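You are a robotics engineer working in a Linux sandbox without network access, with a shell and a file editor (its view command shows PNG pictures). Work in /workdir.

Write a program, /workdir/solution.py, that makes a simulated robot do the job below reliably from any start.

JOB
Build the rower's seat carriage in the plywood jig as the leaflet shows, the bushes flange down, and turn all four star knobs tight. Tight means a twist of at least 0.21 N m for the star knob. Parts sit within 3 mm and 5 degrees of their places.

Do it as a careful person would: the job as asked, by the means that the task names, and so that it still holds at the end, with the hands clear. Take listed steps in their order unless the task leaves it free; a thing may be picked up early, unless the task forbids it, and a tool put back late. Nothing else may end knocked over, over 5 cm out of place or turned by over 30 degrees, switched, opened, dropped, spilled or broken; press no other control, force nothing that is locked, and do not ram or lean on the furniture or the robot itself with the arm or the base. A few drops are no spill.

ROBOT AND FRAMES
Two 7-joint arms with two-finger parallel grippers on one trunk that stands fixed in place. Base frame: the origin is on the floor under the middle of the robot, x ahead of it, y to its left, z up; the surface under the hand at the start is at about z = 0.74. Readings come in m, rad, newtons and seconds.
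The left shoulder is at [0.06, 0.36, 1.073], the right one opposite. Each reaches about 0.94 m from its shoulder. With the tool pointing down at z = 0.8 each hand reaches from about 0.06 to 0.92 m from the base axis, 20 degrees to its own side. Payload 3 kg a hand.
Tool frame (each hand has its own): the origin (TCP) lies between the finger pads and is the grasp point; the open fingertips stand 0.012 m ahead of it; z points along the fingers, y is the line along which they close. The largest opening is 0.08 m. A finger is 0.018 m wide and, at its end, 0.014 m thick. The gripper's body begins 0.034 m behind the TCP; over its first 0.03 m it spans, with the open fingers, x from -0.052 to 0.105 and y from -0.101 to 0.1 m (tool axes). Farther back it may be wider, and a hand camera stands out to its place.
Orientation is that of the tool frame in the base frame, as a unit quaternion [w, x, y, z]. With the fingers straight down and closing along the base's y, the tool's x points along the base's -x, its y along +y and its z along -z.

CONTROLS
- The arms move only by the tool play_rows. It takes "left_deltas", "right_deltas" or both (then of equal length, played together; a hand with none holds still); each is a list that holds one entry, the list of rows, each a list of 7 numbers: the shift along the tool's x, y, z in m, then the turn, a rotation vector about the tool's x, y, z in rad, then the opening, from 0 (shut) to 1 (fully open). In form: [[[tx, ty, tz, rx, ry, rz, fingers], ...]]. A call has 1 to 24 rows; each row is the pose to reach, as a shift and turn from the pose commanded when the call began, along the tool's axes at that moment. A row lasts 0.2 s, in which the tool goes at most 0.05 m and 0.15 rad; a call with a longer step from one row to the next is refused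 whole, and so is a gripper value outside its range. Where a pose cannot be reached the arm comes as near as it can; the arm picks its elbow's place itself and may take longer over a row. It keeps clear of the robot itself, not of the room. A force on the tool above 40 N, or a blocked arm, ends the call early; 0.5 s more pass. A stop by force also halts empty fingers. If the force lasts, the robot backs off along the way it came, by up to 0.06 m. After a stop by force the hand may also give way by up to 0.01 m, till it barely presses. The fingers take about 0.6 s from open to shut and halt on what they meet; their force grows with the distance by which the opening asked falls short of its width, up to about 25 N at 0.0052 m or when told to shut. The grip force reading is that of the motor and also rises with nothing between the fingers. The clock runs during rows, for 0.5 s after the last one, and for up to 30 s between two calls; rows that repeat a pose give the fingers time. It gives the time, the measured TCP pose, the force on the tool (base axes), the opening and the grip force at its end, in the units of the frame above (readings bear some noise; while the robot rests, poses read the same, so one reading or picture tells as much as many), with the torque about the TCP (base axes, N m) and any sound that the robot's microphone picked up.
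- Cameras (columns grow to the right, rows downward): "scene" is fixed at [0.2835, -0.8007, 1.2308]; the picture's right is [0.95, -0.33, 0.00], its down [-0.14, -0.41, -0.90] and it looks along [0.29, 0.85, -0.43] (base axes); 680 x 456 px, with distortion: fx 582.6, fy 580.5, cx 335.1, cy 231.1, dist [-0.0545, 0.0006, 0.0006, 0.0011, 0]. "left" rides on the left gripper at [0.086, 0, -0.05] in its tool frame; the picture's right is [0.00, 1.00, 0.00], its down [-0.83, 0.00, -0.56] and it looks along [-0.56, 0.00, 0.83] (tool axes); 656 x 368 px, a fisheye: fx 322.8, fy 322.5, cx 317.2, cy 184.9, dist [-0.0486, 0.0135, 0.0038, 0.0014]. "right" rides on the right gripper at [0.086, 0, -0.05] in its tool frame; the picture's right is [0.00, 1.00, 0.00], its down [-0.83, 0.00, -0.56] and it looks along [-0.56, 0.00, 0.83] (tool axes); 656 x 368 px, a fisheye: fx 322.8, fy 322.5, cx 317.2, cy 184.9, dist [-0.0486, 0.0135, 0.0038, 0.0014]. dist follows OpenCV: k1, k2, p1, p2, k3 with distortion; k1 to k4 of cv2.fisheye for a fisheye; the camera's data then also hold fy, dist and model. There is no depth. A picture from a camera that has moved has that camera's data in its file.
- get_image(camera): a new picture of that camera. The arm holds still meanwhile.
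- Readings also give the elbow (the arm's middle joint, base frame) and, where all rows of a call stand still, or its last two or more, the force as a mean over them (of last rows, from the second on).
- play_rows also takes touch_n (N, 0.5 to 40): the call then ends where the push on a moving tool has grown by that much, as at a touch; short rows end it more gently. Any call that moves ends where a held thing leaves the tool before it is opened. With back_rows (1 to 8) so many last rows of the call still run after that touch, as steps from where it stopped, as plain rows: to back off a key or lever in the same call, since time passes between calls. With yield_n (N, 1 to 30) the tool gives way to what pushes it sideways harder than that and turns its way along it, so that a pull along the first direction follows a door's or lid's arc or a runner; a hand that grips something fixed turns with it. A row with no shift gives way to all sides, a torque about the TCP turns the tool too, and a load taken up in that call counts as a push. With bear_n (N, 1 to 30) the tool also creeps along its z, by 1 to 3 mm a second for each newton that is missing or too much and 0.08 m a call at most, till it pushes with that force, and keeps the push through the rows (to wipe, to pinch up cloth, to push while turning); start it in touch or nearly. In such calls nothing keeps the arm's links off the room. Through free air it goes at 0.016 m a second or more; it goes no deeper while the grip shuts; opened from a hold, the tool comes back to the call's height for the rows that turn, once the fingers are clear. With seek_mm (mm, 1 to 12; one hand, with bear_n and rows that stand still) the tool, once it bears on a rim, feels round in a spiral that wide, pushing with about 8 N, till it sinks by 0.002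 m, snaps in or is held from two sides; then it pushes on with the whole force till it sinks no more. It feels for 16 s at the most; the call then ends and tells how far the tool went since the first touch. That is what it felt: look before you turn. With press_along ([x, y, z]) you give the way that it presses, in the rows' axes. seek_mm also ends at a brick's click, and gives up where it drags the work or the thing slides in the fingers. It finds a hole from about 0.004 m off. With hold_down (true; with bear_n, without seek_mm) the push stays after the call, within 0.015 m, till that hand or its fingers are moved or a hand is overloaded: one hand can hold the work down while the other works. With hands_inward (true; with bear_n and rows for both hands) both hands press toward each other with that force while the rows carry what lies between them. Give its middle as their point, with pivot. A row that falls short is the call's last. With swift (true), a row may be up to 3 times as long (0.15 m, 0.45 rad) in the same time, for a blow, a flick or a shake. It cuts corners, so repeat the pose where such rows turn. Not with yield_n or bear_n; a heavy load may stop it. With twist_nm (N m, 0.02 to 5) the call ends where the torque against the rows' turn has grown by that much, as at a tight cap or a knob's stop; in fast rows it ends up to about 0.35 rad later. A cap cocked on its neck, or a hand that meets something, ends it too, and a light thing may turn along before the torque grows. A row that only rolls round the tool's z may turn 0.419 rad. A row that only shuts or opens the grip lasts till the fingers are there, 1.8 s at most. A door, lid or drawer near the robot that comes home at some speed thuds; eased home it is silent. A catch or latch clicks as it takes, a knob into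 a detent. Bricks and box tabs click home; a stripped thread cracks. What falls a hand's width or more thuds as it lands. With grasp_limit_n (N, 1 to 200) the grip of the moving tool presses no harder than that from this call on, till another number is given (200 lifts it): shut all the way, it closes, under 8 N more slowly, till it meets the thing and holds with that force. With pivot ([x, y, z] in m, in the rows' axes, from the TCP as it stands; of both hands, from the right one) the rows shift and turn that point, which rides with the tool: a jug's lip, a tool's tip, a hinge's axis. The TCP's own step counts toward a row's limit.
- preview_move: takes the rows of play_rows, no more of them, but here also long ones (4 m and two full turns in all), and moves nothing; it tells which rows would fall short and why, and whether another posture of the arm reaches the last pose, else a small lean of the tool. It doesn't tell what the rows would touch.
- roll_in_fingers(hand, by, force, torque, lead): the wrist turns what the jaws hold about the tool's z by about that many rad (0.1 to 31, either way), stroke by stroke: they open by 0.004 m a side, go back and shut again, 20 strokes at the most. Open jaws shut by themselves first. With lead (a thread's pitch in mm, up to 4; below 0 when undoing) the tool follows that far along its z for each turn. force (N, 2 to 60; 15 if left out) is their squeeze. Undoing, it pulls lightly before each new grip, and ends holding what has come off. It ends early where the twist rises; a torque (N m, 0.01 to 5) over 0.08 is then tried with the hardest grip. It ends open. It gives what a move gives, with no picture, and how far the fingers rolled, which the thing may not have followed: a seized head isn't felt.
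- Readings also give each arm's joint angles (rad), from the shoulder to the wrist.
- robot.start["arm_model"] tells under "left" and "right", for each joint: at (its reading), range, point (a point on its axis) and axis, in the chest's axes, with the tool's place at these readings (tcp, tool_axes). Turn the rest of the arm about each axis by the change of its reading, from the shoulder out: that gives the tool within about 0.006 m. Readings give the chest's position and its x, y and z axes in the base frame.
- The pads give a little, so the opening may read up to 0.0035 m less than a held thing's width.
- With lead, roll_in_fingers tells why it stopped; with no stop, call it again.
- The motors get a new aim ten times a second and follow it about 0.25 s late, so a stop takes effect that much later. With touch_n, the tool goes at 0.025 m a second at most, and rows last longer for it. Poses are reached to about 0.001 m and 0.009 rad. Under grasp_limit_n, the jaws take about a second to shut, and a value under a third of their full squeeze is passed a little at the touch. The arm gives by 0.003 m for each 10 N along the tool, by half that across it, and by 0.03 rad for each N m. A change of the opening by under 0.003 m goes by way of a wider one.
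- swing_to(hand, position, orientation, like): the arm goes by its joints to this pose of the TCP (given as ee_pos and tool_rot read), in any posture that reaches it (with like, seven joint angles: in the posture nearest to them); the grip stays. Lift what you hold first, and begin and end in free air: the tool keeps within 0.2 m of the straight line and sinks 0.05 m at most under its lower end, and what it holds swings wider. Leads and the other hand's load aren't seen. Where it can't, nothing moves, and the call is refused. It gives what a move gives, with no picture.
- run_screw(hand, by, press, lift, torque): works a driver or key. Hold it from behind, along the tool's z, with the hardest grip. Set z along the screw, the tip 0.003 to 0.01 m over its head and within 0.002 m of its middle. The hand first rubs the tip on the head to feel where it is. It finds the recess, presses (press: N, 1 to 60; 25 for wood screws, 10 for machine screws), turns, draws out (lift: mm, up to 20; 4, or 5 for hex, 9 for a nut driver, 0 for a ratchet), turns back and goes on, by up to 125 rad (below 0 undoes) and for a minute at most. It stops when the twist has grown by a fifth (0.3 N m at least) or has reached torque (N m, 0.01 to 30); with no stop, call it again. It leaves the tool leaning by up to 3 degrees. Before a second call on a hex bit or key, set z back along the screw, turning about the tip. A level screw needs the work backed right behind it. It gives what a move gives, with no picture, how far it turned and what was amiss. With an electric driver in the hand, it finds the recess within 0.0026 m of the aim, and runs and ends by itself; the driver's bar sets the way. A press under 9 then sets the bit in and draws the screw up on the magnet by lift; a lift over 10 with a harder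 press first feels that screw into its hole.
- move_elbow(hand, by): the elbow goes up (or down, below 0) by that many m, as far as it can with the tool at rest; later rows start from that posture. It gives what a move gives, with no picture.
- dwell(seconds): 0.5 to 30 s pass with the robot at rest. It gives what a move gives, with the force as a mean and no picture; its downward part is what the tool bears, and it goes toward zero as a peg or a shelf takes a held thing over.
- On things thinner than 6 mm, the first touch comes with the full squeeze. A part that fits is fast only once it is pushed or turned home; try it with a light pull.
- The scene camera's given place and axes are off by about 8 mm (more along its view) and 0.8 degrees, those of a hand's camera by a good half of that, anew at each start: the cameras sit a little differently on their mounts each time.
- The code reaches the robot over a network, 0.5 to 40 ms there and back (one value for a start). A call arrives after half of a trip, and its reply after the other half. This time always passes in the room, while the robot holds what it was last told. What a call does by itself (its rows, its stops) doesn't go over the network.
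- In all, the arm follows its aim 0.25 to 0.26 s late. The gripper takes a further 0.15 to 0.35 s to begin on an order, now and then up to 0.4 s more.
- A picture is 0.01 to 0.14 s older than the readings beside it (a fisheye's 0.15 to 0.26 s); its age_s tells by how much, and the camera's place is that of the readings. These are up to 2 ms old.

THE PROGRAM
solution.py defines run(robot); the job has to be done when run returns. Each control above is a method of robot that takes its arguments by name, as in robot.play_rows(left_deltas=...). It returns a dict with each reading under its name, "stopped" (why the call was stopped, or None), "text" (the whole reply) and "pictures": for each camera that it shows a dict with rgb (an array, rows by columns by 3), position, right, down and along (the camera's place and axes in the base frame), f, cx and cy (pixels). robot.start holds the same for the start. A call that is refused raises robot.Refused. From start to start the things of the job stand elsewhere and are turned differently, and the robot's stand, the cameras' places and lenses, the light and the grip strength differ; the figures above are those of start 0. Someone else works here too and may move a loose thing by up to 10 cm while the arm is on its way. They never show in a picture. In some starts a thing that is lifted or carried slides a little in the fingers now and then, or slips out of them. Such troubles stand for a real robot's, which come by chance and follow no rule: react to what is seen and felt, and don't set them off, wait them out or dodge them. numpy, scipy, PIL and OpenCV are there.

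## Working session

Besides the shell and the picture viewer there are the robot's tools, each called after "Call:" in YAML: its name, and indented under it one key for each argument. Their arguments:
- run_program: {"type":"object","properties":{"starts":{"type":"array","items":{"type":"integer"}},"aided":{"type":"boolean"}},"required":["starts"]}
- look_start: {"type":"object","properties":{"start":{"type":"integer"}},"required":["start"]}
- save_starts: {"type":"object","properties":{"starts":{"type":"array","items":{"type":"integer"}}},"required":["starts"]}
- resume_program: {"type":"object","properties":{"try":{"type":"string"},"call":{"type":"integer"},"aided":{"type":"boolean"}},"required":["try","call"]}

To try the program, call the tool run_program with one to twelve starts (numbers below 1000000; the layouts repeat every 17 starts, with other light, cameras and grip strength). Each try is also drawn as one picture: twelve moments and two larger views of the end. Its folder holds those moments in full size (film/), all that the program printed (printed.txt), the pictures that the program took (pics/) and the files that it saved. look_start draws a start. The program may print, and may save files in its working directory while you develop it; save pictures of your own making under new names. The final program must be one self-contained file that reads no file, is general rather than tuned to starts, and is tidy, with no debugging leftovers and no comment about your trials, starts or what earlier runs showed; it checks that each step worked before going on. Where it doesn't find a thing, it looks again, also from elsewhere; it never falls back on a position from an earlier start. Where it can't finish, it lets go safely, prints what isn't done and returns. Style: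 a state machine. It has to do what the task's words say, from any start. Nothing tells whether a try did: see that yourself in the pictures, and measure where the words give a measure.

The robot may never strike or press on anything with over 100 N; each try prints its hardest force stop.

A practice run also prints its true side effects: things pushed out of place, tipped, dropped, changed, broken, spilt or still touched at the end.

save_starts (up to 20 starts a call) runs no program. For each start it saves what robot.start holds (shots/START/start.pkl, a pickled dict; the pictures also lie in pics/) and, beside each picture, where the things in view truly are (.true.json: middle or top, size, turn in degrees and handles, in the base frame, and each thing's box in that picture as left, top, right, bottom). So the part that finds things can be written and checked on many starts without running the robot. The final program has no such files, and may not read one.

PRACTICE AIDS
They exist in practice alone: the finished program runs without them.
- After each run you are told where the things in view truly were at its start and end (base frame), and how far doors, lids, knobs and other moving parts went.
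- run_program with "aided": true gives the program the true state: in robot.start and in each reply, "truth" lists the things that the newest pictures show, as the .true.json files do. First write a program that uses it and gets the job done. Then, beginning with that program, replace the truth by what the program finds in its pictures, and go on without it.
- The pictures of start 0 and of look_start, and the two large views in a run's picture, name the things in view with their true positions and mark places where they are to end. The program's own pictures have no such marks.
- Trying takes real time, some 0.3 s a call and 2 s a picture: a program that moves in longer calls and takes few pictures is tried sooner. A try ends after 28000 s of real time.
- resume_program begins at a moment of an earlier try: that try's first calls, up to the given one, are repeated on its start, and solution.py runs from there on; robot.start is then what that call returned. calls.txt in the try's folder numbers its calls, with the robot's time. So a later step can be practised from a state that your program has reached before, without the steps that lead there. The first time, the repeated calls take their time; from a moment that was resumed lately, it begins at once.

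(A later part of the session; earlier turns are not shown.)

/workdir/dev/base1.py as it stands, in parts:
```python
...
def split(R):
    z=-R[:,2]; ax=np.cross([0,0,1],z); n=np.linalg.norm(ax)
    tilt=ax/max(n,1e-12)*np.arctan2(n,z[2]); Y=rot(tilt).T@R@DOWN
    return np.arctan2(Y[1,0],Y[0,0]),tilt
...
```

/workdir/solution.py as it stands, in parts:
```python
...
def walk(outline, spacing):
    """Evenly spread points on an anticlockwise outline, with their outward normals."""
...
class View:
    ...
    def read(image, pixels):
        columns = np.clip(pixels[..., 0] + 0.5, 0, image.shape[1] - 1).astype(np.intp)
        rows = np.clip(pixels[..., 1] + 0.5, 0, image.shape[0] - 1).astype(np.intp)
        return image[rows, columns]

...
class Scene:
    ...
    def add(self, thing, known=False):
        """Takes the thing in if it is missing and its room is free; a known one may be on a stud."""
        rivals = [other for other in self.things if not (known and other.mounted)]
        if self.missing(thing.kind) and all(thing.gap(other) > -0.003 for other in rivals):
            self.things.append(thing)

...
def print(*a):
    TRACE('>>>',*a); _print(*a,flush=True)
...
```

```bash
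cd /workdir; cat src/m6*.py
```

```text
# ---------------------------------------------------------------------------------------------
# Planning

ROOMY, TIGHT = (0.012, 0.005, 0.002), (0.0, -0.002)  # margins of the hand at a pick
CLEARANCES = ((0.014, 0.058), (0.003, 0.003))  # on the way: from things, and over the table
BYWAYS = (None, (0.55, 0.2), (0.48, 0.3))  # where the hand may turn: ahead, and to its own side
CROSSING_HEIGHTS = (0, 0.09, 0.12, 0.15, 0.18, 0.22, 0.27)
Purpose = Enum("Purpose", "MOUNT STAND SHIFT")
FINISHED_CARRIAGE = Shape(Solid(PLATE_OUTLINE, 0, 0.078, spacing=0.008),
                          *[Solid(circle(0.016, *at, corners=12), 0.078, 0.1, spacing=0.008) for at in STUDS])


def box(x0, x1, y0, y1, z0, z1):
    return Solid(rectangle(x0, x1, *sorted((y0, y1))), z0, z1, spacing=1.0)


# The walls and the bench beside the table in the jig's frame, and the parked arm in the base's.
WALLS = Shape(box(0.43, 0.6, -0.8, 0.8, -0.1, 1), box(-1.2, 0.6, 0.625, 0.8, -0.1, 1),
              box(-0.6, 0.6, -0.63, -0.9, -0.1, 0.05))
OTHER_ARM = {hand: Shape(box(-0.1, 0.46, -0.27 * side, -0.5 * side, 1.03, 1.5))
             for hand, side in SIDE.items()}


@dataclass
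class Grip:
    """Where the fingers shut on a thing, how it then sits in the tool's frame, and its width there.

    A grip serves to mount the thing, to stand it up anew, or merely to shift it into the open.
    """
    purpose: Purpose
    tool: Pose
    load: Thing
    width: float
    back: float

    @property
    def slack(self):
        return 0.013 if self.purpose is Purpose.SHIFT else 0.004

    @property
    def awkwardness(self):
        return self.tool.R[2, 2] + 0.003 * self.tool.R[0, 0] + 20 * self.back

    @property
    def fashion(self):
        """The same for all grips that hold the thing alike."""
        return (*self.load.pose.R.round(1).ravel(), *self.load.pose.p.round(2))


@dataclass
class Pick:
    """A grip that an arm can make, with the margin that the hand then keeps from other things."""
    arm: Arm
    thing: Thing
    grip: Grip
    margin: float

    @property
    def opening(self):
        return self.grip.width + 0.008 + self.margin


def first(options):
    return next(filter(None, options), None)


def hand_at(pose, opening):
    return Body(hand_shape(round(min(opening, WIDEST) * 1000)), pose)


def carried(load, tool):
    return Thing.of(load.kind, tool @ load.pose)


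def holds_on(thing, purpose):
    """The holds with fairly level jaws, each with the one of the thing's like poses that it refers to."""
    kind, pose = thing.kind, thing.pose
    if purpose is Purpose.SHIFT:
        tools = [pose.inverse() @ Pose(thing.middle, tool_down(FULL * i / 24)) for i in range(24)]
        return [(pose, Hold(tool, kind.holds[0].width + 0.004, False)) for tool in tools]
    if kind in ROUND:
        pose = pose.spun(np.arctan2(pose.R[2, 1], pose.R[2, 0]))
    return [(pose @ symmetry, hold) for symmetry, hold in product(kind.symmetries, kind.holds)
            if (hold.mounts or purpose is Purpose.STAND)
            and abs((pose @ symmetry @ hold.tool).R[2, 1]) < (0.7 if kind.large else 0.25)]


def grips_on(thing, purpose):
    """The grips that don't meet the thing's support, the least awkward first."""
    floor, grips = max(thing.bottom, TABLE_Z) + 0.002, []
    pitches, backs, most = np.radians(np.arange(-120, 121, 7.5)), (0, 0.004, 0.007), 0.0105
    if purpose is Purpose.MOUNT:
        pitches, backs, most = (0,), (0,), 0.003
    for frame, hold in holds_on(thing, purpose):
        for pitch in pitches:
            deep = frame @ hold.tool @ Pose(np.zeros(3), turn(pitch * Y))
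            if deep.R[2, 2] < -0.2:
                least = max(0, floor - hand_at(deep, hold.width).bottom) / -deep.R[2, 2]
                for back in {max(least, back) for back in backs}:
                    if back < most:
                        tool = deep.backed(back)
                        load = Thing.of(thing.kind, tool.inverse() @ frame)
                        grips.append(Grip(purpose, tool, load, hold.width, back))
    return sorted(grips, key=lambda grip: grip.awkwardness)


def standing(load, width, up):
    """The load's pose when it stands on the origin with a direction up, or None if the hand is in the way."""
    level = Thing.of(load.kind, Pose(np.zeros(3), turn(swing(up, Z))))
    pose = level.pose.moved(-level.middle * (1, 1, 0) - level.bottom * Z)
    return pose if hand_at(pose @ load.pose.inverse(), width + 0.014).bottom > 0.0015 else None


def ways_to_stand(thing, purpose):
    """Directions to point up, the best first, each with whether the next step must be assured."""
    if purpose is Purpose.SHIFT:
        return [(thing.pose.R[2], False)]
    stands = thing.kind.stands
    return [(up, assured) for ups in (stands[:1], stands[1:]) for assured in (True, False) for up in ups]


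def one_of_each_fashion(picks):
    seen = set()
    for pick in picks:
        if (pick.arm, pick.grip.fashion) not in seen:
            seen.add((pick.arm, pick.grip.fashion))
            yield pick


class Planner:
    """Finds grips, places and routes that the arms can reach without touching anything."""

    def __init__(self, scene, arms):
        self.scene, self.arms = scene, arms
        self.failures = []

    def obstacles(self, arm, without=None):
        room = [Body(WALLS, self.scene.jig.pose)] if self.scene.jig else []
        return self.scene.others(without) + room + [Body(OTHER_ARM[arm.hand], Pose(np.zeros(3)))]

    def elbow_room(self, arm, angles):
        """How far the arm's links keep from the table and from all that is tall."""
        centres, radii = arm.kinematics.links(angles)
        gaps = [body.distance(centres) for body in self.obstacles(arm) if body.shape.radius > 0.1]
        return (np.min([centres[:, 2] - TABLE_Z - 0.005, *gaps], axis=0) - radii).min()

    def passes(self, arm, poses, angles=None):
        """Whether the arm can go through the poses with room for its links, or no less than it has."""
        least = 0.005 if angles is None else min(0.005, self.elbow_room(arm, angles) - 0.002)
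        for pose in poses:
            angles = arm.kinematics.solve(pose, angles)
            if angles is None or self.elbow_room(arm, angles) < least:
                return False
        return True

    def free(self, arm, poses, margin, floor):
        """Whether the hand and its load keep a margin from all things, and a height over the table."""
        obstacles, opening = self.obstacles(arm), arm.opening if arm.load else WIDEST
        bodies = (body for pose in poses
                  for body in [hand_at(pose, opening)] + ([carried(arm.load, pose)] if arm.load else []))
        return all(body.bottom > TABLE_Z + floor and clear(body, obstacles, margin) for body in bodies)

    def swings(self, arm, goal):
        """Whether the arm has room to go by its joints to the goal."""
        postures = np.linspace(arm.angles, arm.kinematics.solve(goal), 30)
        room = [self.elbow_room(arm, angles) for angles in postures]
        poses = [arm.kinematics.forward(angles)[0] for angles in postures]
        return min(room) > min(0.005, room[0] - 0.002) and self.free(arm, poses, 0.015, 0.05)

    def reaches(self, arm, poses):
        """Whether the arm passes the poses, and has not failed above or at one of them just before."""
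        failed = any(np.linalg.norm((pose.p - goal.p)[:2]) < 0.015 and np.trace(pose.R.T @ goal.R) > 2.9
                     for other, goal in self.failures if other is arm for pose in poses)
        return not failed and self.passes(arm, poses)

    def in_reach(self, arm, poses):
        return (pose for pose in poses if self.reaches(arm, [pose]))

    def route(self, arm, goal):
        """Waypoints that rise, cross at the lowest safe height and come down at the goal, or None."""
        start, line = arm.aim, arm.kinematics.line
        straightened = [tool_down(arm.kinematics.yaw_and_lean(pose)[0]) for pose in (start, goal)]
        for (margin, floor), by_way_of, rise in product(CLEARANCES, BYWAYS, CROSSING_HEIGHTS):
            stops = [pose.moved(max(0, TABLE_Z + rise - pose.p[2]) * Z) for pose in (start, goal)]
            if by_way_of:
                via = np.array([by_way_of[0], by_way_of[1] * SIDE[arm.hand], TABLE_Z + max(rise, 0.18)])
                stops[1:1] = [Pose(via, R) for R in (start.R, *straightened, goal.R)]
            legs = list(zip([start, *stops], [*stops, goal]))
            moves = [(a, b) for a, b in legs if np.linalg.norm(a.p - b.p) + np.abs(a.R - b.R).max() > 1e-5]
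            if (all(self.free(arm, line(*leg, 0.015), margin, floor) for leg in legs[1:-1])
                    and self.free(arm, line(*legs[-1], 0.015), margin / 3, 0.001)
                    and self.passes(arm, [pose for move in moves for pose in line(*move)], arm.angles)):
                return [end for _, end in moves]
        return None

    def vantages(self, arm, point, yaw, distance=0.23):
        """Tool poses from which the arm's camera has the point before it, the nearest to a yaw first."""
        for away, pitch in product((0, 0.6, -0.6, 1.3, -1.3, 2.2, -2.2), (0.25, 0, -0.3, 0.6)):
            R = tool_down(yaw + away, pitch)
            pose = Pose(point - R @ CAMERA_MOUNT.apply(distance * Z), R)
            if self.reaches(arm, [pose]) and clear(hand_at(pose, WIDEST), self.obstacles(arm), 0.02):
                yield pose

    def picks(self, thing, grips, margins=ROOMY, arms=None, extra=()):
        """The picks that the arms can make of some grips, the roomiest first."""
        arms = arms or sorted(self.arms, key=lambda arm: np.linalg.norm(arm.park.p - thing.middle))
        for margin, arm in product(margins, arms):
            obstacles = [*self.obstacles(arm, thing), *extra]
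            for grip in grips:
                pick, tool = Pick(arm, thing, grip, margin), grip.tool
                hands = (hand_at(tool.backed(back), pick.opening) for back in (0, 0.025, 0.05))
                if (arm.kinematics.within_length(tool)
                        and all(clear(hand, obstacles, margin) for hand in hands)
                        and clear(hand_at(tool, pick.opening), [thing], 0.002)
                        and self.reaches(arm, [tool, tool.backed(0.06), tool.moved(0.06 * Z)])):
                    yield pick

    def again(self, pick):
        """The same pick on the thing as it is now known, or None if it has become much tighter."""
        def change(grip):
            step = grip.tool.inverse() @ pick.grip.tool
            return np.linalg.norm(step.p) + 0.1 * np.linalg.norm(turn_vector(step.R))

        margins = (*ROOMY, *TIGHT, -0.003)
        margins = margins[:margins.index(pick.margin) + 2]
        grips = sorted(grips_on(pick.thing, pick.grip.purpose), key=change)[:3]
        return first(first(self.picks(pick.thing, [grip], margins, [pick.arm]))
                     for grip in grips if change(grip) < 0.03)

    def mounting(self, arm, load, width, slots, favourite=None, without=None):
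        """A slot and the tool's pose with the load seated in it, or None."""
        def rank(slot):
            return slot is not favourite, -SIDE[arm.hand] * slot.place[1] - slot.place[0]

        obstacles = self.obstacles(arm, without)
        strays = [thing for thing in self.scene.others(without) if thing.kind in PARTS and not thing.mounted]
        for margin, slot in product(ROOMY[1:], sorted(slots, key=rank)):
            place = self.scene.jig.pose @ Pose(slot.place)
            if not clear(Thing.of(load.kind, place), strays, 0.001):
                continue
            seats = [place @ symmetry @ load.pose.inverse() for symmetry in load.kind.symmetries]
            for seat in sorted(seats, key=arm.strain):
                if (seat.R[2, 2] < -0.97 and self.reaches(arm, [seat, seat.moved(0.09 * Z)])
                        and clear(hand_at(seat, width + 0.01), obstacles, margin)):
                    return slot, seat
        return None

    def direct(self, thing, slots, margins=ROOMY, extra=()):
        """A pick after which the same grip can mount the thing, or None."""
        picks = one_of_each_fashion(self.picks(thing, grips_on(thing, Purpose.MOUNT), margins, extra=extra))
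        return first(pick for pick in islice(picks, 30)
                     if self.mounting(pick.arm, pick.grip.load, pick.grip.width, slots, without=thing))

    def free_spots(self, near, without):
        """Spots on the bare table before the robot, away from all else, the handiest first."""
        spots = np.array(list(product(np.arange(0.42, 0.76, 0.04), np.arange(-0.4, 0.41, 0.04), [TABLE_Z])))
        room = np.min([thing.distance(spots + 0.01 * Z) for thing in self.scene.others(without)], axis=0)
        spots, room = spots[room > 0.045], room[room > 0.045]
        cost = (np.linalg.norm(spots[:, :2] - (0.52, 0), axis=1) + 0.4 * np.linalg.norm(spots - near, axis=1)
                - 4 * np.minimum(room, 0.12))
        here, chosen = near * (1, 1, 0) + TABLE_Z * Z, []
        for spot in spots[cost.argsort()]:
            if all(np.linalg.norm(spot - other) > 0.06 for other in [here, *chosen]):
                chosen.append(spot)
        return chosen[:16]

    def handy(self, thing, slots):
        """Whether the thing can be mounted from where it is or, if it lies, be set upright."""
        if thing.pose.R[2, 2] > 0.99:
            carriage = [Body(FINISHED_CARRIAGE, self.scene.jig.pose)] if thing.kind is KNOB else []
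            return self.direct(thing, slots, extra=carriage) is not None
        grips = [grip for grip in grips_on(thing, Purpose.STAND) if standing(grip.load, grip.width, Z)]
        return any(self.picks(thing, grips))

    def put_downs(self, arm, load, width, up, spots, slots=None, without=None):
        """Tool poses that stand the load on a spot. With slots, it must then be handy for them."""
        stand = standing(load, width, up)
        if stand is None:
            return
        obstacles, tool_at_origin = self.obstacles(arm, without), stand @ load.pose.inverse()

        def possible(tool):
            hands = (hand_at(tool.backed(back), width + 0.014) for back in (0, 0.05))
            return (clear(carried(load, tool), obstacles, 0.02)
                    and all(clear(hand, obstacles, 0.012) for hand in hands)
                    and self.reaches(arm, [tool, tool.backed(0.05), tool.moved(0.1 * Z)]))

        for spot in spots:
            tools = [Pose(spot, turn(FULL * i / 16 * Z)) @ tool_at_origin for i in range(16)]
            tools = filter(possible, sorted(tools, key=arm.strain))
            for tool in islice(tools, 1 if load.kind in ROUND and up is Z else 3):
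                if slots is None or self.handy(carried(load, tool), slots):
                    yield tool

    def detour(self, thing, slots, margins, purpose=Purpose.STAND):
        """A pick after which the thing can be put down in a better way or place, or None."""
        spots, grips = self.free_spots(thing.middle, thing), grips_on(thing, purpose)
        for up, assured in ways_to_stand(thing, purpose):
            suitable = [grip for grip in grips if standing(grip.load, grip.width, up)]
            for pick in islice(one_of_each_fashion(self.picks(thing, suitable, margins)), 8):
                if any(self.put_downs(pick.arm, pick.grip.load, pick.grip.width, up, spots,
                                      slots if assured else None, thing)):
                    return pick
        return None
```

```bash
cd /workdir; cat src/m7*.py; cat dev/trace.py
```

```text
# ---------------------------------------------------------------------------------------------
# The job

TIGHTENING_TORQUE, PROOF_TORQUE = 0.32, 0.25
MOST_STEPS, MOST_TROUBLES, MOST_MISSES = 260, 20, 4
# The left tool's yaw and pitch, and the place looked at from the jig's middle; mirrored for the right.
CALIBRATION_VIEWS = ((0, 0.3, 0, 0), (0, 0, -0.02, 0.09), (0, 0, -0.02, -0.07), (0, -0.25, 0, 0),
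                     (0.8, 0.1, -0.02, 0.02), (-0.8, 0.1, 0, 0), (-1.6, 0, 0, 0), (-1.6, 0.1, -0.09, 0),
                     (-2.4, 0.3, 0, 0), (-3.1, 0.35, 0, 0))


class Job:
    """The state machine. Each state is a method that returns the next one, or None at the end."""

    def __init__(self, robot):
        self.arms = [Arm(robot, hand) for hand in HANDS]
        self.scene = Scene()
        self.planner = Planner(self.scene, self.arms)
        self.slots = leaflet_steps()
        self.pick = self.slot = self.seat = None
        self.troubles = self.surveys = self.misses = 0
        self.unsure = False

    def run(self):
        state = self.find_jig
        for _ in range(MOST_STEPS):
            state = self.attempt(state)
            if state is None or self.troubles >= MOST_TROUBLES:
                break
        self.finish()

    def attempt(self, state):
        try:
            return state()
        except Trouble as trouble:
            print(f"In {state.__name__}: {trouble}.")
            self.troubles += 1
            self.unsure = True
            return self.recover

    def finish(self):
        """Puts down what is still held, takes the hands away and reports."""
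        self.attempt(self.withdraw)
        for _ in range(2):
            if self.arm.load:
                self.attempt(self.set_down)
        self.attempt(self.leave)
        undone = [slot.kind.name for slot in self.slots if not slot.done]
        print("Not done: " + ", ".join(undone) + "." if undone else "The seat carriage is built.")

    # Helpers

    def due(self):
        """The slots of the leaflet's present step that are not done."""
        undone = [slot for slot in self.slots if not slot.done]
        return [slot for slot in undone if slot.kind is undone[0].kind]

    def empty_slots(self, kind):
        return [slot for slot in self.slots if slot.kind is kind and not slot.part]

    def can_travel(self, arm, goal):
        return arm is not self.arm or self.planner.route(arm, goal) is not None

    def travel(self, arm, goal):
        """Takes an arm to a pose, after the other one has made way."""
        if arm is not self.arm:
            self.travel(self.arm, self.arm.park)
            self.arm = arm
        arm.raise_elbow()
        route = self.planner.route(arm, goal)
        try:
            if route is None:
                TRACE('staging', arm.hand, goal.p)
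                self.get_ready()
                route = self.planner.route(arm, goal)
            if route is None:
                raise Trouble(f"the {arm.hand} arm has no clear way to {goal.p.round(3)}")
            arm.move(*route)
        except Trouble:
            if arm.holds_load or not arm.load:
                self.planner.failures.append((arm, goal))
            raise

    def get_ready(self):
        """Brings the working arm over the middle of its side, into the posture that plans start from."""
        arm = self.arm
        route = self.planner.route(arm, arm.ready)
        if route is None:
            self.withdraw()
        else:
            arm.move(*route)
        if self.planner.swings(arm, arm.ready):
            arm.swing_to(arm.ready)

    def view_from(self, arm, poses):
        """A list with the view from the first of the poses that the arm gets to, or an empty one."""
        pose = first(pose for pose in islice(poses, 3) if self.can_travel(arm, pose))
        if pose is None:
            return []
        self.travel(arm, pose)
        return [arm.look()]

    def load_slid(self):
        """Looks how the part sits in the fingers, and tells whether it has slid there."""
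        arm = self.arm
        view = arm.look()
        guesses = []
        for drop in np.arange(0, 0.021, 0.004):
            guess = carried(arm.load, view.tool.moved(-drop * Z))
            fit(guess, [view], [1e-5, 1e-5, 0.004, 1e-5, 1e-5, 1e-5], reaches=(8, 5, 3, 2, 1.5))
            guess.score = match(guess, [view])[0] - 5 * drop
            guesses.append(guess)
        part = best(guesses)
        seen = view.tool.inverse() @ part.pose
        TRACE('load', view.tool.R @ (seen.apply(part.shape.middle) - arm.load.middle) * 1000, part.score)
        slid = part.score > FAINT and arm.load.strays(seen) > 0.0025
        if slid:
            arm.load.pose = seen
        return slid

    def withdraw(self):
        """Lifts the hand gently, clear of the studs if it is among them; what is stuck is let go."""
        arm = self.arm
        among_studs = self.scene.jig and np.linalg.norm((arm.aim.p - self.scene.jig.pose.p)[:2]) < 0.15
        above = arm.aim.moved(np.clip(TABLE_Z + 0.15 - arm.aim.p[2], 0, 0.15 if among_studs else 0.06) * Z)
        if arm.holds_load and not arm.feel(above, 10):
            return
        if not arm.asked:
            arm.open_to(arm.opening + 0.01)
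        arm.feel(above, 10)

    def leave(self):
        self.travel(self.arm, self.arm.park)

    # States

    def find_jig(self):
        """Looks for the jig from one place after another."""
        for arm in self.arms:
            arm.move(arm.park)
        for x, y in ((0.62, 0.04), (0.62, 0.16), (0.62, -0.08), (0.72, 0.04), (0.52, 0.04)):
            centre = np.array([x, y, TABLE_Z])
            views = self.view_from(self.arm, self.planner.vantages(self.arm, centre, 0, 0.32))
            self.scene.search(JIG, JIG.rests, in_sight(tiles(centre, 0.18, 0.24), views), views, LIKELY)
            if self.scene.jig:
                return self.calibrate
        raise Trouble("the jig is not to be seen")

    def calibrate(self):
        """Finds how each camera sits on its mount, and the jig's exact place, from views all round it."""
        jig = self.scene.jig
        for arm in sorted(self.arms, key=lambda arm: arm is not self.arm):
            side, views = SIDE[arm.hand], []
            for yaw, pitch, x, y in CALIBRATION_VIEWS:
                R = tool_down(side * yaw, pitch)
                pose = Pose(jig.pose.p + (x, side * y, 0.025) - R @ CAMERA_MOUNT.apply(0.225 * Z), R)
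                views += self.view_from(arm, self.planner.in_reach(arm, [pose]))
            arm.camera.error = Pose(np.zeros(3))
            fit(jig, views, [0.01, 0.01, 0.001, 1e-4, 1e-4, 0.05], camera=arm.camera,
                reaches=(20, 14, 10, 6, 4, 3, 2, 2, 1.5, 1.5))
            TRACE('jig', jig.pose.p, turn_vector(jig.pose.R), match(jig, views), len(views))
            if match(jig, views)[0] < LIKELY:
                raise Trouble("the jig doesn't look the same from all sides")
        jig.mounted = True
        return self.survey

    def survey(self):
        """Looks over the whole table, each time from somewhat other places."""
        centre, views = self.scene.jig.pose.p, []
        shift = 0.03 * np.array([-(self.surveys % 2), (self.surveys + 1) % 3 - 1, 0])
        self.surveys += 1
        self.unsure = False
        for arm in sorted(self.arms, key=lambda arm: arm is not self.arm):
            for row, y in enumerate((0.09, 0.27, 0.43)):
                for x in (0.07, -0.1, -0.27)[::(-1) ** row]:
                    poses = (Pose(centre + shift + (x - back, SIDE[arm.hand] * y, 0.25), tool_down(0, pitch))
                             for pitch, back in ((0.25, 0), (0.1, 0.03), (0, 0.06), (0, 0.1)))
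                    views += self.view_from(arm, self.planner.in_reach(arm, poses))
        self.scene.follow_jig(views)
        for slot in self.due():
            part = self.scene.at_slot(slot, views_of(centre, views))
            TRACE('slot', slot.kind.name, (part.pose.p - self.scene.jig.pose.apply(slot.place)) * 1000, part.score)
            self.scene.enter(slot, part)
        self.scene.update(views, centre + 0.015 * X, 0.36, 0.555)
        TRACE('survey', len(views), *[(t.kind.name, t.middle, t.score) for t in self.scene.things if t.score < 0.5 or t.pose.R[2, 2] < 0.9999], 'missing', [k.name for k in FIXTURES + PARTS if self.scene.missing(k)])
        return self.choose

    def choose(self):
        """Decides what to do next."""
        if self.unsure:
            return self.survey
        slots = self.due()
        if not slots:
            return None
        self.slot = first(slot for slot in slots if slot.part)
        if self.slot:
            return self.regrip
        self.pick = self.rescue() or self.next_pick(slots)
        if self.pick:
            if self.pick.grip.purpose is not Purpose.MOUNT:
                del self.planner.failures[:1]
            return self.approach
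        print(f"No {slots[0].kind.name} can be picked as things stand.")
        self.planner.failures.clear()
        self.misses += 1
        return self.survey if self.misses < MOST_MISSES else None

    def rescue(self):
        """A pick that moves a knob away while the carriage doesn't wall it in yet."""
        if not self.empty_slots(COVER):
            return None
        planner, slots = self.planner, self.empty_slots(KNOB)
        carriage = Body(FINISHED_CARRIAGE, self.scene.jig.pose)
        knobs = [knob for knob in self.scene.loose(KNOB)
                 if carriage.gap(knob, 0.1) < 0.1 and not planner.direct(knob, slots, extra=[carriage])]
        return first(planner.detour(knob, slots, margins) for margins in (ROOMY, TIGHT) for knob in knobs)

    def next_pick(self, slots):
        """A pick that fills one of the slots, else one that sets a part up again or makes room round it."""
        planner = self.planner
        things = sorted(self.scene.loose(slots[0].kind), key=lambda thing: self.arm.distance_to(thing.pose))
        neighbours = [other for thing in things for kind in PARTS for other in self.scene.loose(kind)
                      if other not in things and thing.gap(other, 0.08) < 0.08]

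        def options():
            for margins in (ROOMY, TIGHT):
                yield from (planner.direct(thing, slots, margins) for thing in things)
                yield from (planner.detour(thing, self.empty_slots(thing.kind), margins)
                            for thing in things + neighbours)
            yield from (planner.detour(thing, slots, ROOMY + TIGHT, Purpose.SHIFT) for thing in things)

        return first(options())

    def approach(self):
        """Looks at the chosen thing from close by, and plans again with what shows."""
        arm, thing, tool = self.pick.arm, self.pick.thing, self.pick.grip.tool
        yaw = arm.kinematics.yaw_and_lean(tool)[0]
        aside = yaw + 0.7 * np.sign(-0.8 * SIDE[arm.hand] - yaw)
        views = self.view_from(arm, self.planner.vantages(arm, thing.anchor, aside))
        self.travel(arm, tool.backed(0.06))
        views.append(arm.look())
        self.scene.update(views, thing.middle, 0.15, 0.15)
        TRACE('approach', thing.kind.name, thing.middle, thing.score, *[match(thing, [view], self.scene.others(thing))[0] for view in views])
        newest = views[-1:]
        if self.scene.shown(thing, newest) and match(thing, newest, self.scene.others(thing))[0] < 0.2:
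            self.scene.update(newest, thing.middle, 0.15, 0.15)
        if thing not in self.scene.things:
            print(f"The {thing.kind.name} is no longer where it was.")
            return self.survey if self.scene.missing(thing.kind) else self.choose
        self.pick = self.planner.again(self.pick)
        return self.grasp if self.pick else self.choose

    def grasp(self):
        """Takes the thing and lifts it off the table."""
        pick, arm, tool = self.pick, self.arm, self.pick.grip.tool
        arm.open_to(pick.opening)
        arm.move(tool.backed(0.05))
        arm.settle(tool.backed(0.05), 0.0015)
        touched = arm.feel(tool, creep=0.008)
        if touched and arm.distance_to(tool) > 0.004:
            self.planner.failures.append((arm, tool))
            raise Trouble(f"the hand didn't get to the {pick.thing.kind.name}")
        arm.settle(tool.backed(arm.distance_to(tool) + 0.001) if touched else tool)
        error = (arm.pose.inverse() @ tool).p * (1, 0, 1)
        arm.shut()
        TRACE('grasp', arm.hand, arm.kinematics.yaw_and_lean(tool), 'margin', pick.margin, touched, error * 1000, arm.opening)
        if abs(arm.opening - pick.grip.width) > pick.grip.slack:
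            self.planner.failures.append((arm, tool))
            raise Trouble(f"the fingers shut to {arm.opening:.3f} m, not on the {pick.thing.kind.name}")
        self.scene.things.remove(pick.thing)
        arm.load, arm.load_width = Thing.of(pick.thing.kind, pick.grip.load.pose.moved(error)), arm.opening
        if arm.feel(arm.aim.moved(0.03 * Z), 12):
            arm.open_to(pick.opening)
            raise Trouble(f"the {pick.thing.kind.name} doesn't come away")
        return self.carry

    def carry(self):
        """Takes the part over its slot, if its turn has come and the grip suits."""
        arm, slots = self.arm, self.due()
        suits = arm.load.kind is slots[0].kind and self.pick.grip.purpose is not Purpose.SHIFT
        plan = suits and self.planner.mounting(arm, arm.load, arm.load_width, slots, self.slot)
        if not plan:
            return self.set_down
        self.slot, self.seat = plan
        above = self.seat.moved((STUD_TOP - self.slot.place[2] + 0.022) * Z)
        self.travel(arm, above)
        arm.settle(above, 0.002)
        return self.carry if self.load_slid() else self.mount

    def mount(self):
        """Lowers the part onto its stud or dowels, feeling for them if it doesn't slip on by itself."""
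        arm, slot, seat = self.arm, self.slot, self.seat
        before = seat.moved((slot.entry + 0.006) * Z)
        self.planner.failures.append((arm, seat))
        if arm.feel(before):
            raise Trouble(f"the {slot.kind.name} met something above its place")
        arm.settle(before)
        arm.feel(seat.moved(-0.005 * Z))
        TRACE('felt', (arm.pose.p - seat.p) * 1000)
        if arm.pose.p[2] - seat.p[2] > 0.002:
            arm.seek()
            TRACE('sought', (arm.pose.p - seat.p) * 1000, arm.reply['stopped'] is not None)
        if slot.kind is not KNOB and 0.002 < arm.pose.p[2] - seat.p[2] < slot.entry - 0.003:
            arm.feel(arm.aim.moved((seat.p[2] - arm.aim.p[2] - 0.002) * Z), 10)
            TRACE('pushed', (arm.pose.p - seat.p) * 1000)
        offset = arm.pose.p - seat.p
        if slot.kind is KNOB:
            if not 0.003 < offset[2] < 0.012 or np.linalg.norm(offset[:2]) > 0.003:
                raise Trouble("the knob doesn't sit on its stud")
            return self.tighten
        if offset[2] > 0.006:
            raise Trouble(f"the {slot.kind.name} doesn't go home")
        arm.open_to(arm.load_width + 0.01)
        return self.inspect

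    def regrip(self):
        """Brings the open fingers down round a knob that is on its stud but not known to be tight."""
        arm, knob, hold = self.arm, self.slot.part, KNOB.holds[0]
        tool = min((knob.pose @ symmetry @ hold.tool for symmetry in KNOB.symmetries), key=arm.strain)
        self.seat = tool.moved((self.scene.jig.pose.apply(self.slot.place)[2] - knob.pose.p[2]) * Z)
        self.travel(arm, tool.backed(0.05))
        arm.open_to(hold.width + 0.016)
        if arm.feel(tool):
            raise Trouble("the hand didn't get round the knob")
        arm.settle(tool)
        return self.tighten

    def tighten(self):
        """Screws the knob down, and proves it tight with a twist of its own."""
        arm = self.arm
        for _ in range(6):
            risen = arm.roll(TIGHTENING_TORQUE)
            TRACE('roll', (arm.pose.p - self.seat.p) * 1000, [l for l in arm.reply['text'].split('\n') if not l.startswith(('clock', 'left_', 'right_', 'chest', 'stops so')) and 'joints allow' not in l])
            if risen or arm.pose.p[2] < self.seat.p[2] - 0.004:
                arm.shut()
                gripped = abs(arm.opening - KNOB.holds[0].width) < 0.005
                self.slot.tight = gripped and arm.twist(PROOF_TORQUE)
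                TRACE('proof', arm.reply['stopped'], arm.reply[arm.hand + '_ft_torque'], arm.opening)
                if self.slot.tight or not gripped or not risen:
                    break
        arm.open_to(0.04)
        if not self.slot.tight:
            raise Trouble("the knob doesn't get tight")
        return self.inspect

    def inspect(self):
        """Draws back from the slot and looks whether the part sits in it, in doubt from more sides."""
        arm, slot, jig = self.arm, self.slot, self.scene.jig
        arm.move(arm.aim.moved((jig.pose.p[2] + 0.13 - arm.aim.p[2]) * Z), step=0.015)
        arm.open_to(WIDEST)
        views = [arm.look()]
        for yaw in (0.5, -1.7, None):
            part = self.scene.at_slot(slot, views)
            TRACE('inspect', slot.kind.name, (part.pose.p - jig.pose.apply(slot.place)) * 1000, part.score)
            if yaw is None or part.score > SURE and self.scene.is_home(part, slot):
                break
            views += self.view_from(arm, self.planner.vantages(arm, part.middle, yaw * SIDE[arm.hand]))
        self.scene.enter(slot, part)
        if not slot.done:
            raise Trouble(f"the {slot.kind.name} is not in its place")
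        self.planner.failures.clear()
        self.misses = 0
        return self.choose

    def set_down(self):
        """Stands the held part on a free spot, as fit for mounting as the grip allows, else where it was."""
        arm, pick = self.arm, self.pick
        self.load_slid()
        spots, slots = self.planner.free_spots(arm.aim.p, None), self.empty_slots(arm.load.kind)
        tools = chain.from_iterable(
            self.planner.put_downs(arm, arm.load, arm.load_width, up, spots, slots if assured else None)
            for up, assured in ways_to_stand(pick.thing, pick.grip.purpose))
        tools = (tool for tool in islice(tools, 8) if self.can_travel(arm, tool.moved(0.03 * Z)))
        tool = next(tools, pick.grip.tool)
        TRACE('set down', arm.load.kind.name, tool.p, arm.kinematics.yaw_and_lean(tool))
        self.travel(arm, tool.moved(0.03 * Z))
        arm.feel(tool.moved(-0.012 * Z), 3, creep=0.018)
        TRACE('touched', (arm.pose.p - tool.p) * 1000)
        thing = carried(arm.load, arm.pose)
        self.scene.things.append(thing)
        arm.open_to(arm.load_width + 0.014)
        arm.move(arm.aim.backed(0.05), step=0.01)
        arm.open_to(WIDEST)
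        self.scene.update([arm.look()], thing.middle, 0.06, 0.06)
        return self.choose

    def recover(self):
        """Gets the hand clear after a trouble, and takes up the work from what it then finds."""
        if not (self.scene.jig and self.scene.jig.mounted):
            self.scene.things.clear()
            return self.find_jig
        self.withdraw()
        if self.arm.load:
            return self.set_down
        self.arm.open_to(WIDEST)
        return self.survey


def run(robot):
    Job(robot).run()
import time,pickle,inspect
np.set_printoptions(precision=4,suppress=True,linewidth=200)
_T0=time.time(); _LOG=[]; _STATE={}; _CALLS=[]
_LIMIT=4500
def TRACE(*a):
    def f(x):
        if isinstance(x,np.ndarray): return str(np.round(x,1 if np.abs(x).max()>3 else 3))
        if isinstance(x,float): return f'{x:.3g}'
        if isinstance(x,tuple): return '('+' '.join(map(f,x))+')'
        return str(x)
    _STATE['out'].write(' '.join([f'[{time.time()-_T0:4.0f} v{len(_LOG)} c{len(_CALLS)}]',*map(f,a)])+'\n'); _STATE['out'].flush()
_print=print
def print(*a):
    TRACE('>>>',*a); _print(*a,flush=True)
class _Robot:
    def __init__(self,r): self.r=r; self.start=r.start; self.Refused=r.Refused
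    def __getattr__(self,name):
        def call(**k):
            if time.time()-_T0>_LIMIT: raise SystemExit('watchdog')
            rec=dict(name=name,args=k,stack=[f.function for f in inspect.stack(0)[1:7]]); _CALLS.append(rec)
            r=getattr(self.r,name)(**k)
            rec.update({a:b for a,b in r.items() if a not in('pictures','arm_model','truth')})
            return r
        return call
def _look2(self):
    self.rest()
    r=self.robot.get_image(camera=self.hand); d=dict(r['pictures'][self.hand]); p=self.pose; del d['rgb']
    d.update(name=inspect.stack(0)[1].function,stack=[f.function for f in inspect.stack(0)[1:5]],cam=self.hand,tool=(p.p,p.R),opening=self.opening,truth=r.get('truth'),err=(self.camera.error.p,self.camera.error.R),
             load=(self.load.kind.name,self.load.pose.p,self.load.pose.R) if self.load else None,q=self.angles,call=len(_CALLS),
             things=[(t.kind.name,t.pose.p,t.pose.R,t.mounted,t.score) for t in _STATE['job'].scene.things])
    _LOG.append(d)
    if len(_LOG)%10==0: pickle.dump(_LOG,open('log.pkl','wb'))
    return View(r['pictures'][self.hand],self.camera,p.p,self.opening)
Arm.look=_look2
def run(robot):
    _STATE['out']=open('trace.txt','w')
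    job=_STATE['job']=Job(_Robot(robot))
    try: job.run()
    finally:
        print('end',round(time.time()-_T0),job.arm.reply['clock'],'troubles',job.troubles)
        pickle.dump(_LOG,open('log.pkl','wb')); pickle.dump(_CALLS,open('calls.pkl','wb'))
```

```bash
cd /workdir; cp -r src dev/src_v7; cat > dev/final.py <<'EOF'
"""Builds the clean solution.py and checks it."""
import ast,glob,re,sys
text='\n\n'.join(open(f).read() for f in sorted(glob.glob('/workdir/src/m*.py')))
text=''.join(l for l in text.splitlines(True) if 'TRACE' not in l)
tree=ast.parse(text)
out=sys.argv[1] if len(sys.argv)>1 else '/workdir/solution.py'
open(out,'w').write(text)
print('lines',text.count('\n'),'long',[(i+1,len(l)) for i,l in enumerate(text.split('\n')) if len(l)>110])
defs=set()
for n in ast.walk(tree):
    if isinstance(n,(ast.FunctionDef,ast.ClassDef)): defs.add(n.name)
    if isinstance(n,ast.Name) and isinstance(n.ctx,ast.Store): defs.add(n.id)
    if isinstance(n,ast.Attribute) and isinstance(n.ctx,ast.Store): defs.add(n.attr)
    if isinstance(n,ast.alias): defs.add(n.asname or n.name)
    if isinstance(n,ast.arg): defs.add(n.arg)
used=set()
for n in ast.walk(tree):
    if isinstance(n,ast.Name) and isinstance(n.ctx,ast.Load): used.add(n.id)
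    if isinstance(n,ast.Attribute) and isinstance(n.ctx,ast.Load): used.add(n.attr)
print('unused',sorted(d for d in defs-used if not d.startswith('__')))
print('suspicious',re.findall(r'truth|open\(|pickle|import time|sleep',text))
EOF
python3 dev/final.py; python3 -c "import solution; print('ok')"; rm -rf __pycache__; cd dev; time python3 t5.py 0 5 16 2>&1 | tail -30
```

```text
lines 1972 long []
unused ['_']
suspicious []
ok
0 8s views9+9 buL buL buL buL laR laR smR smR seL coR stL5 stL stL [star knob left m12 [0.89 0.38] tilt 15->15 at [ 0.46 -0.  ] up 1.0 1s] stR views9+9
5 10s views9+9 [rescue star knob left m2 [0.66 0.25] tilt 3->45 at [0.42 0.24] up 1.0 1s] buL buL buL [bush left m5 [0.71 0.24] tilt 3->3 at [ 0.7  -0.12] up -0.1 3s] [bush right m2 [ 0.7  -0.12] tilt 12->83 at [ 0.46 -0.24] up 1.0 1s] buR laR laL smL smR seL coR stL stL5 stL stL views9+9
16 10s views9+9 buL buL [bush left m12 [0.66 0.41] tilt 2->3 at [ 0.5 -0. ] up -0.1 1s] [bush right m5 [ 0.5 -0. ] tilt 12->83 at [ 0.42 -0.2 ] up 1.0 1s] buR [bush left m12 [0.89 0.21] tilt 15->15 at [ 0.5 -0. ] up 1.0 2s] buR laR laL* smR smR seL coR* stR stL stL stL views9+9
real	0m28.318s
user	0m28.214s
sys	0m0.082s
```

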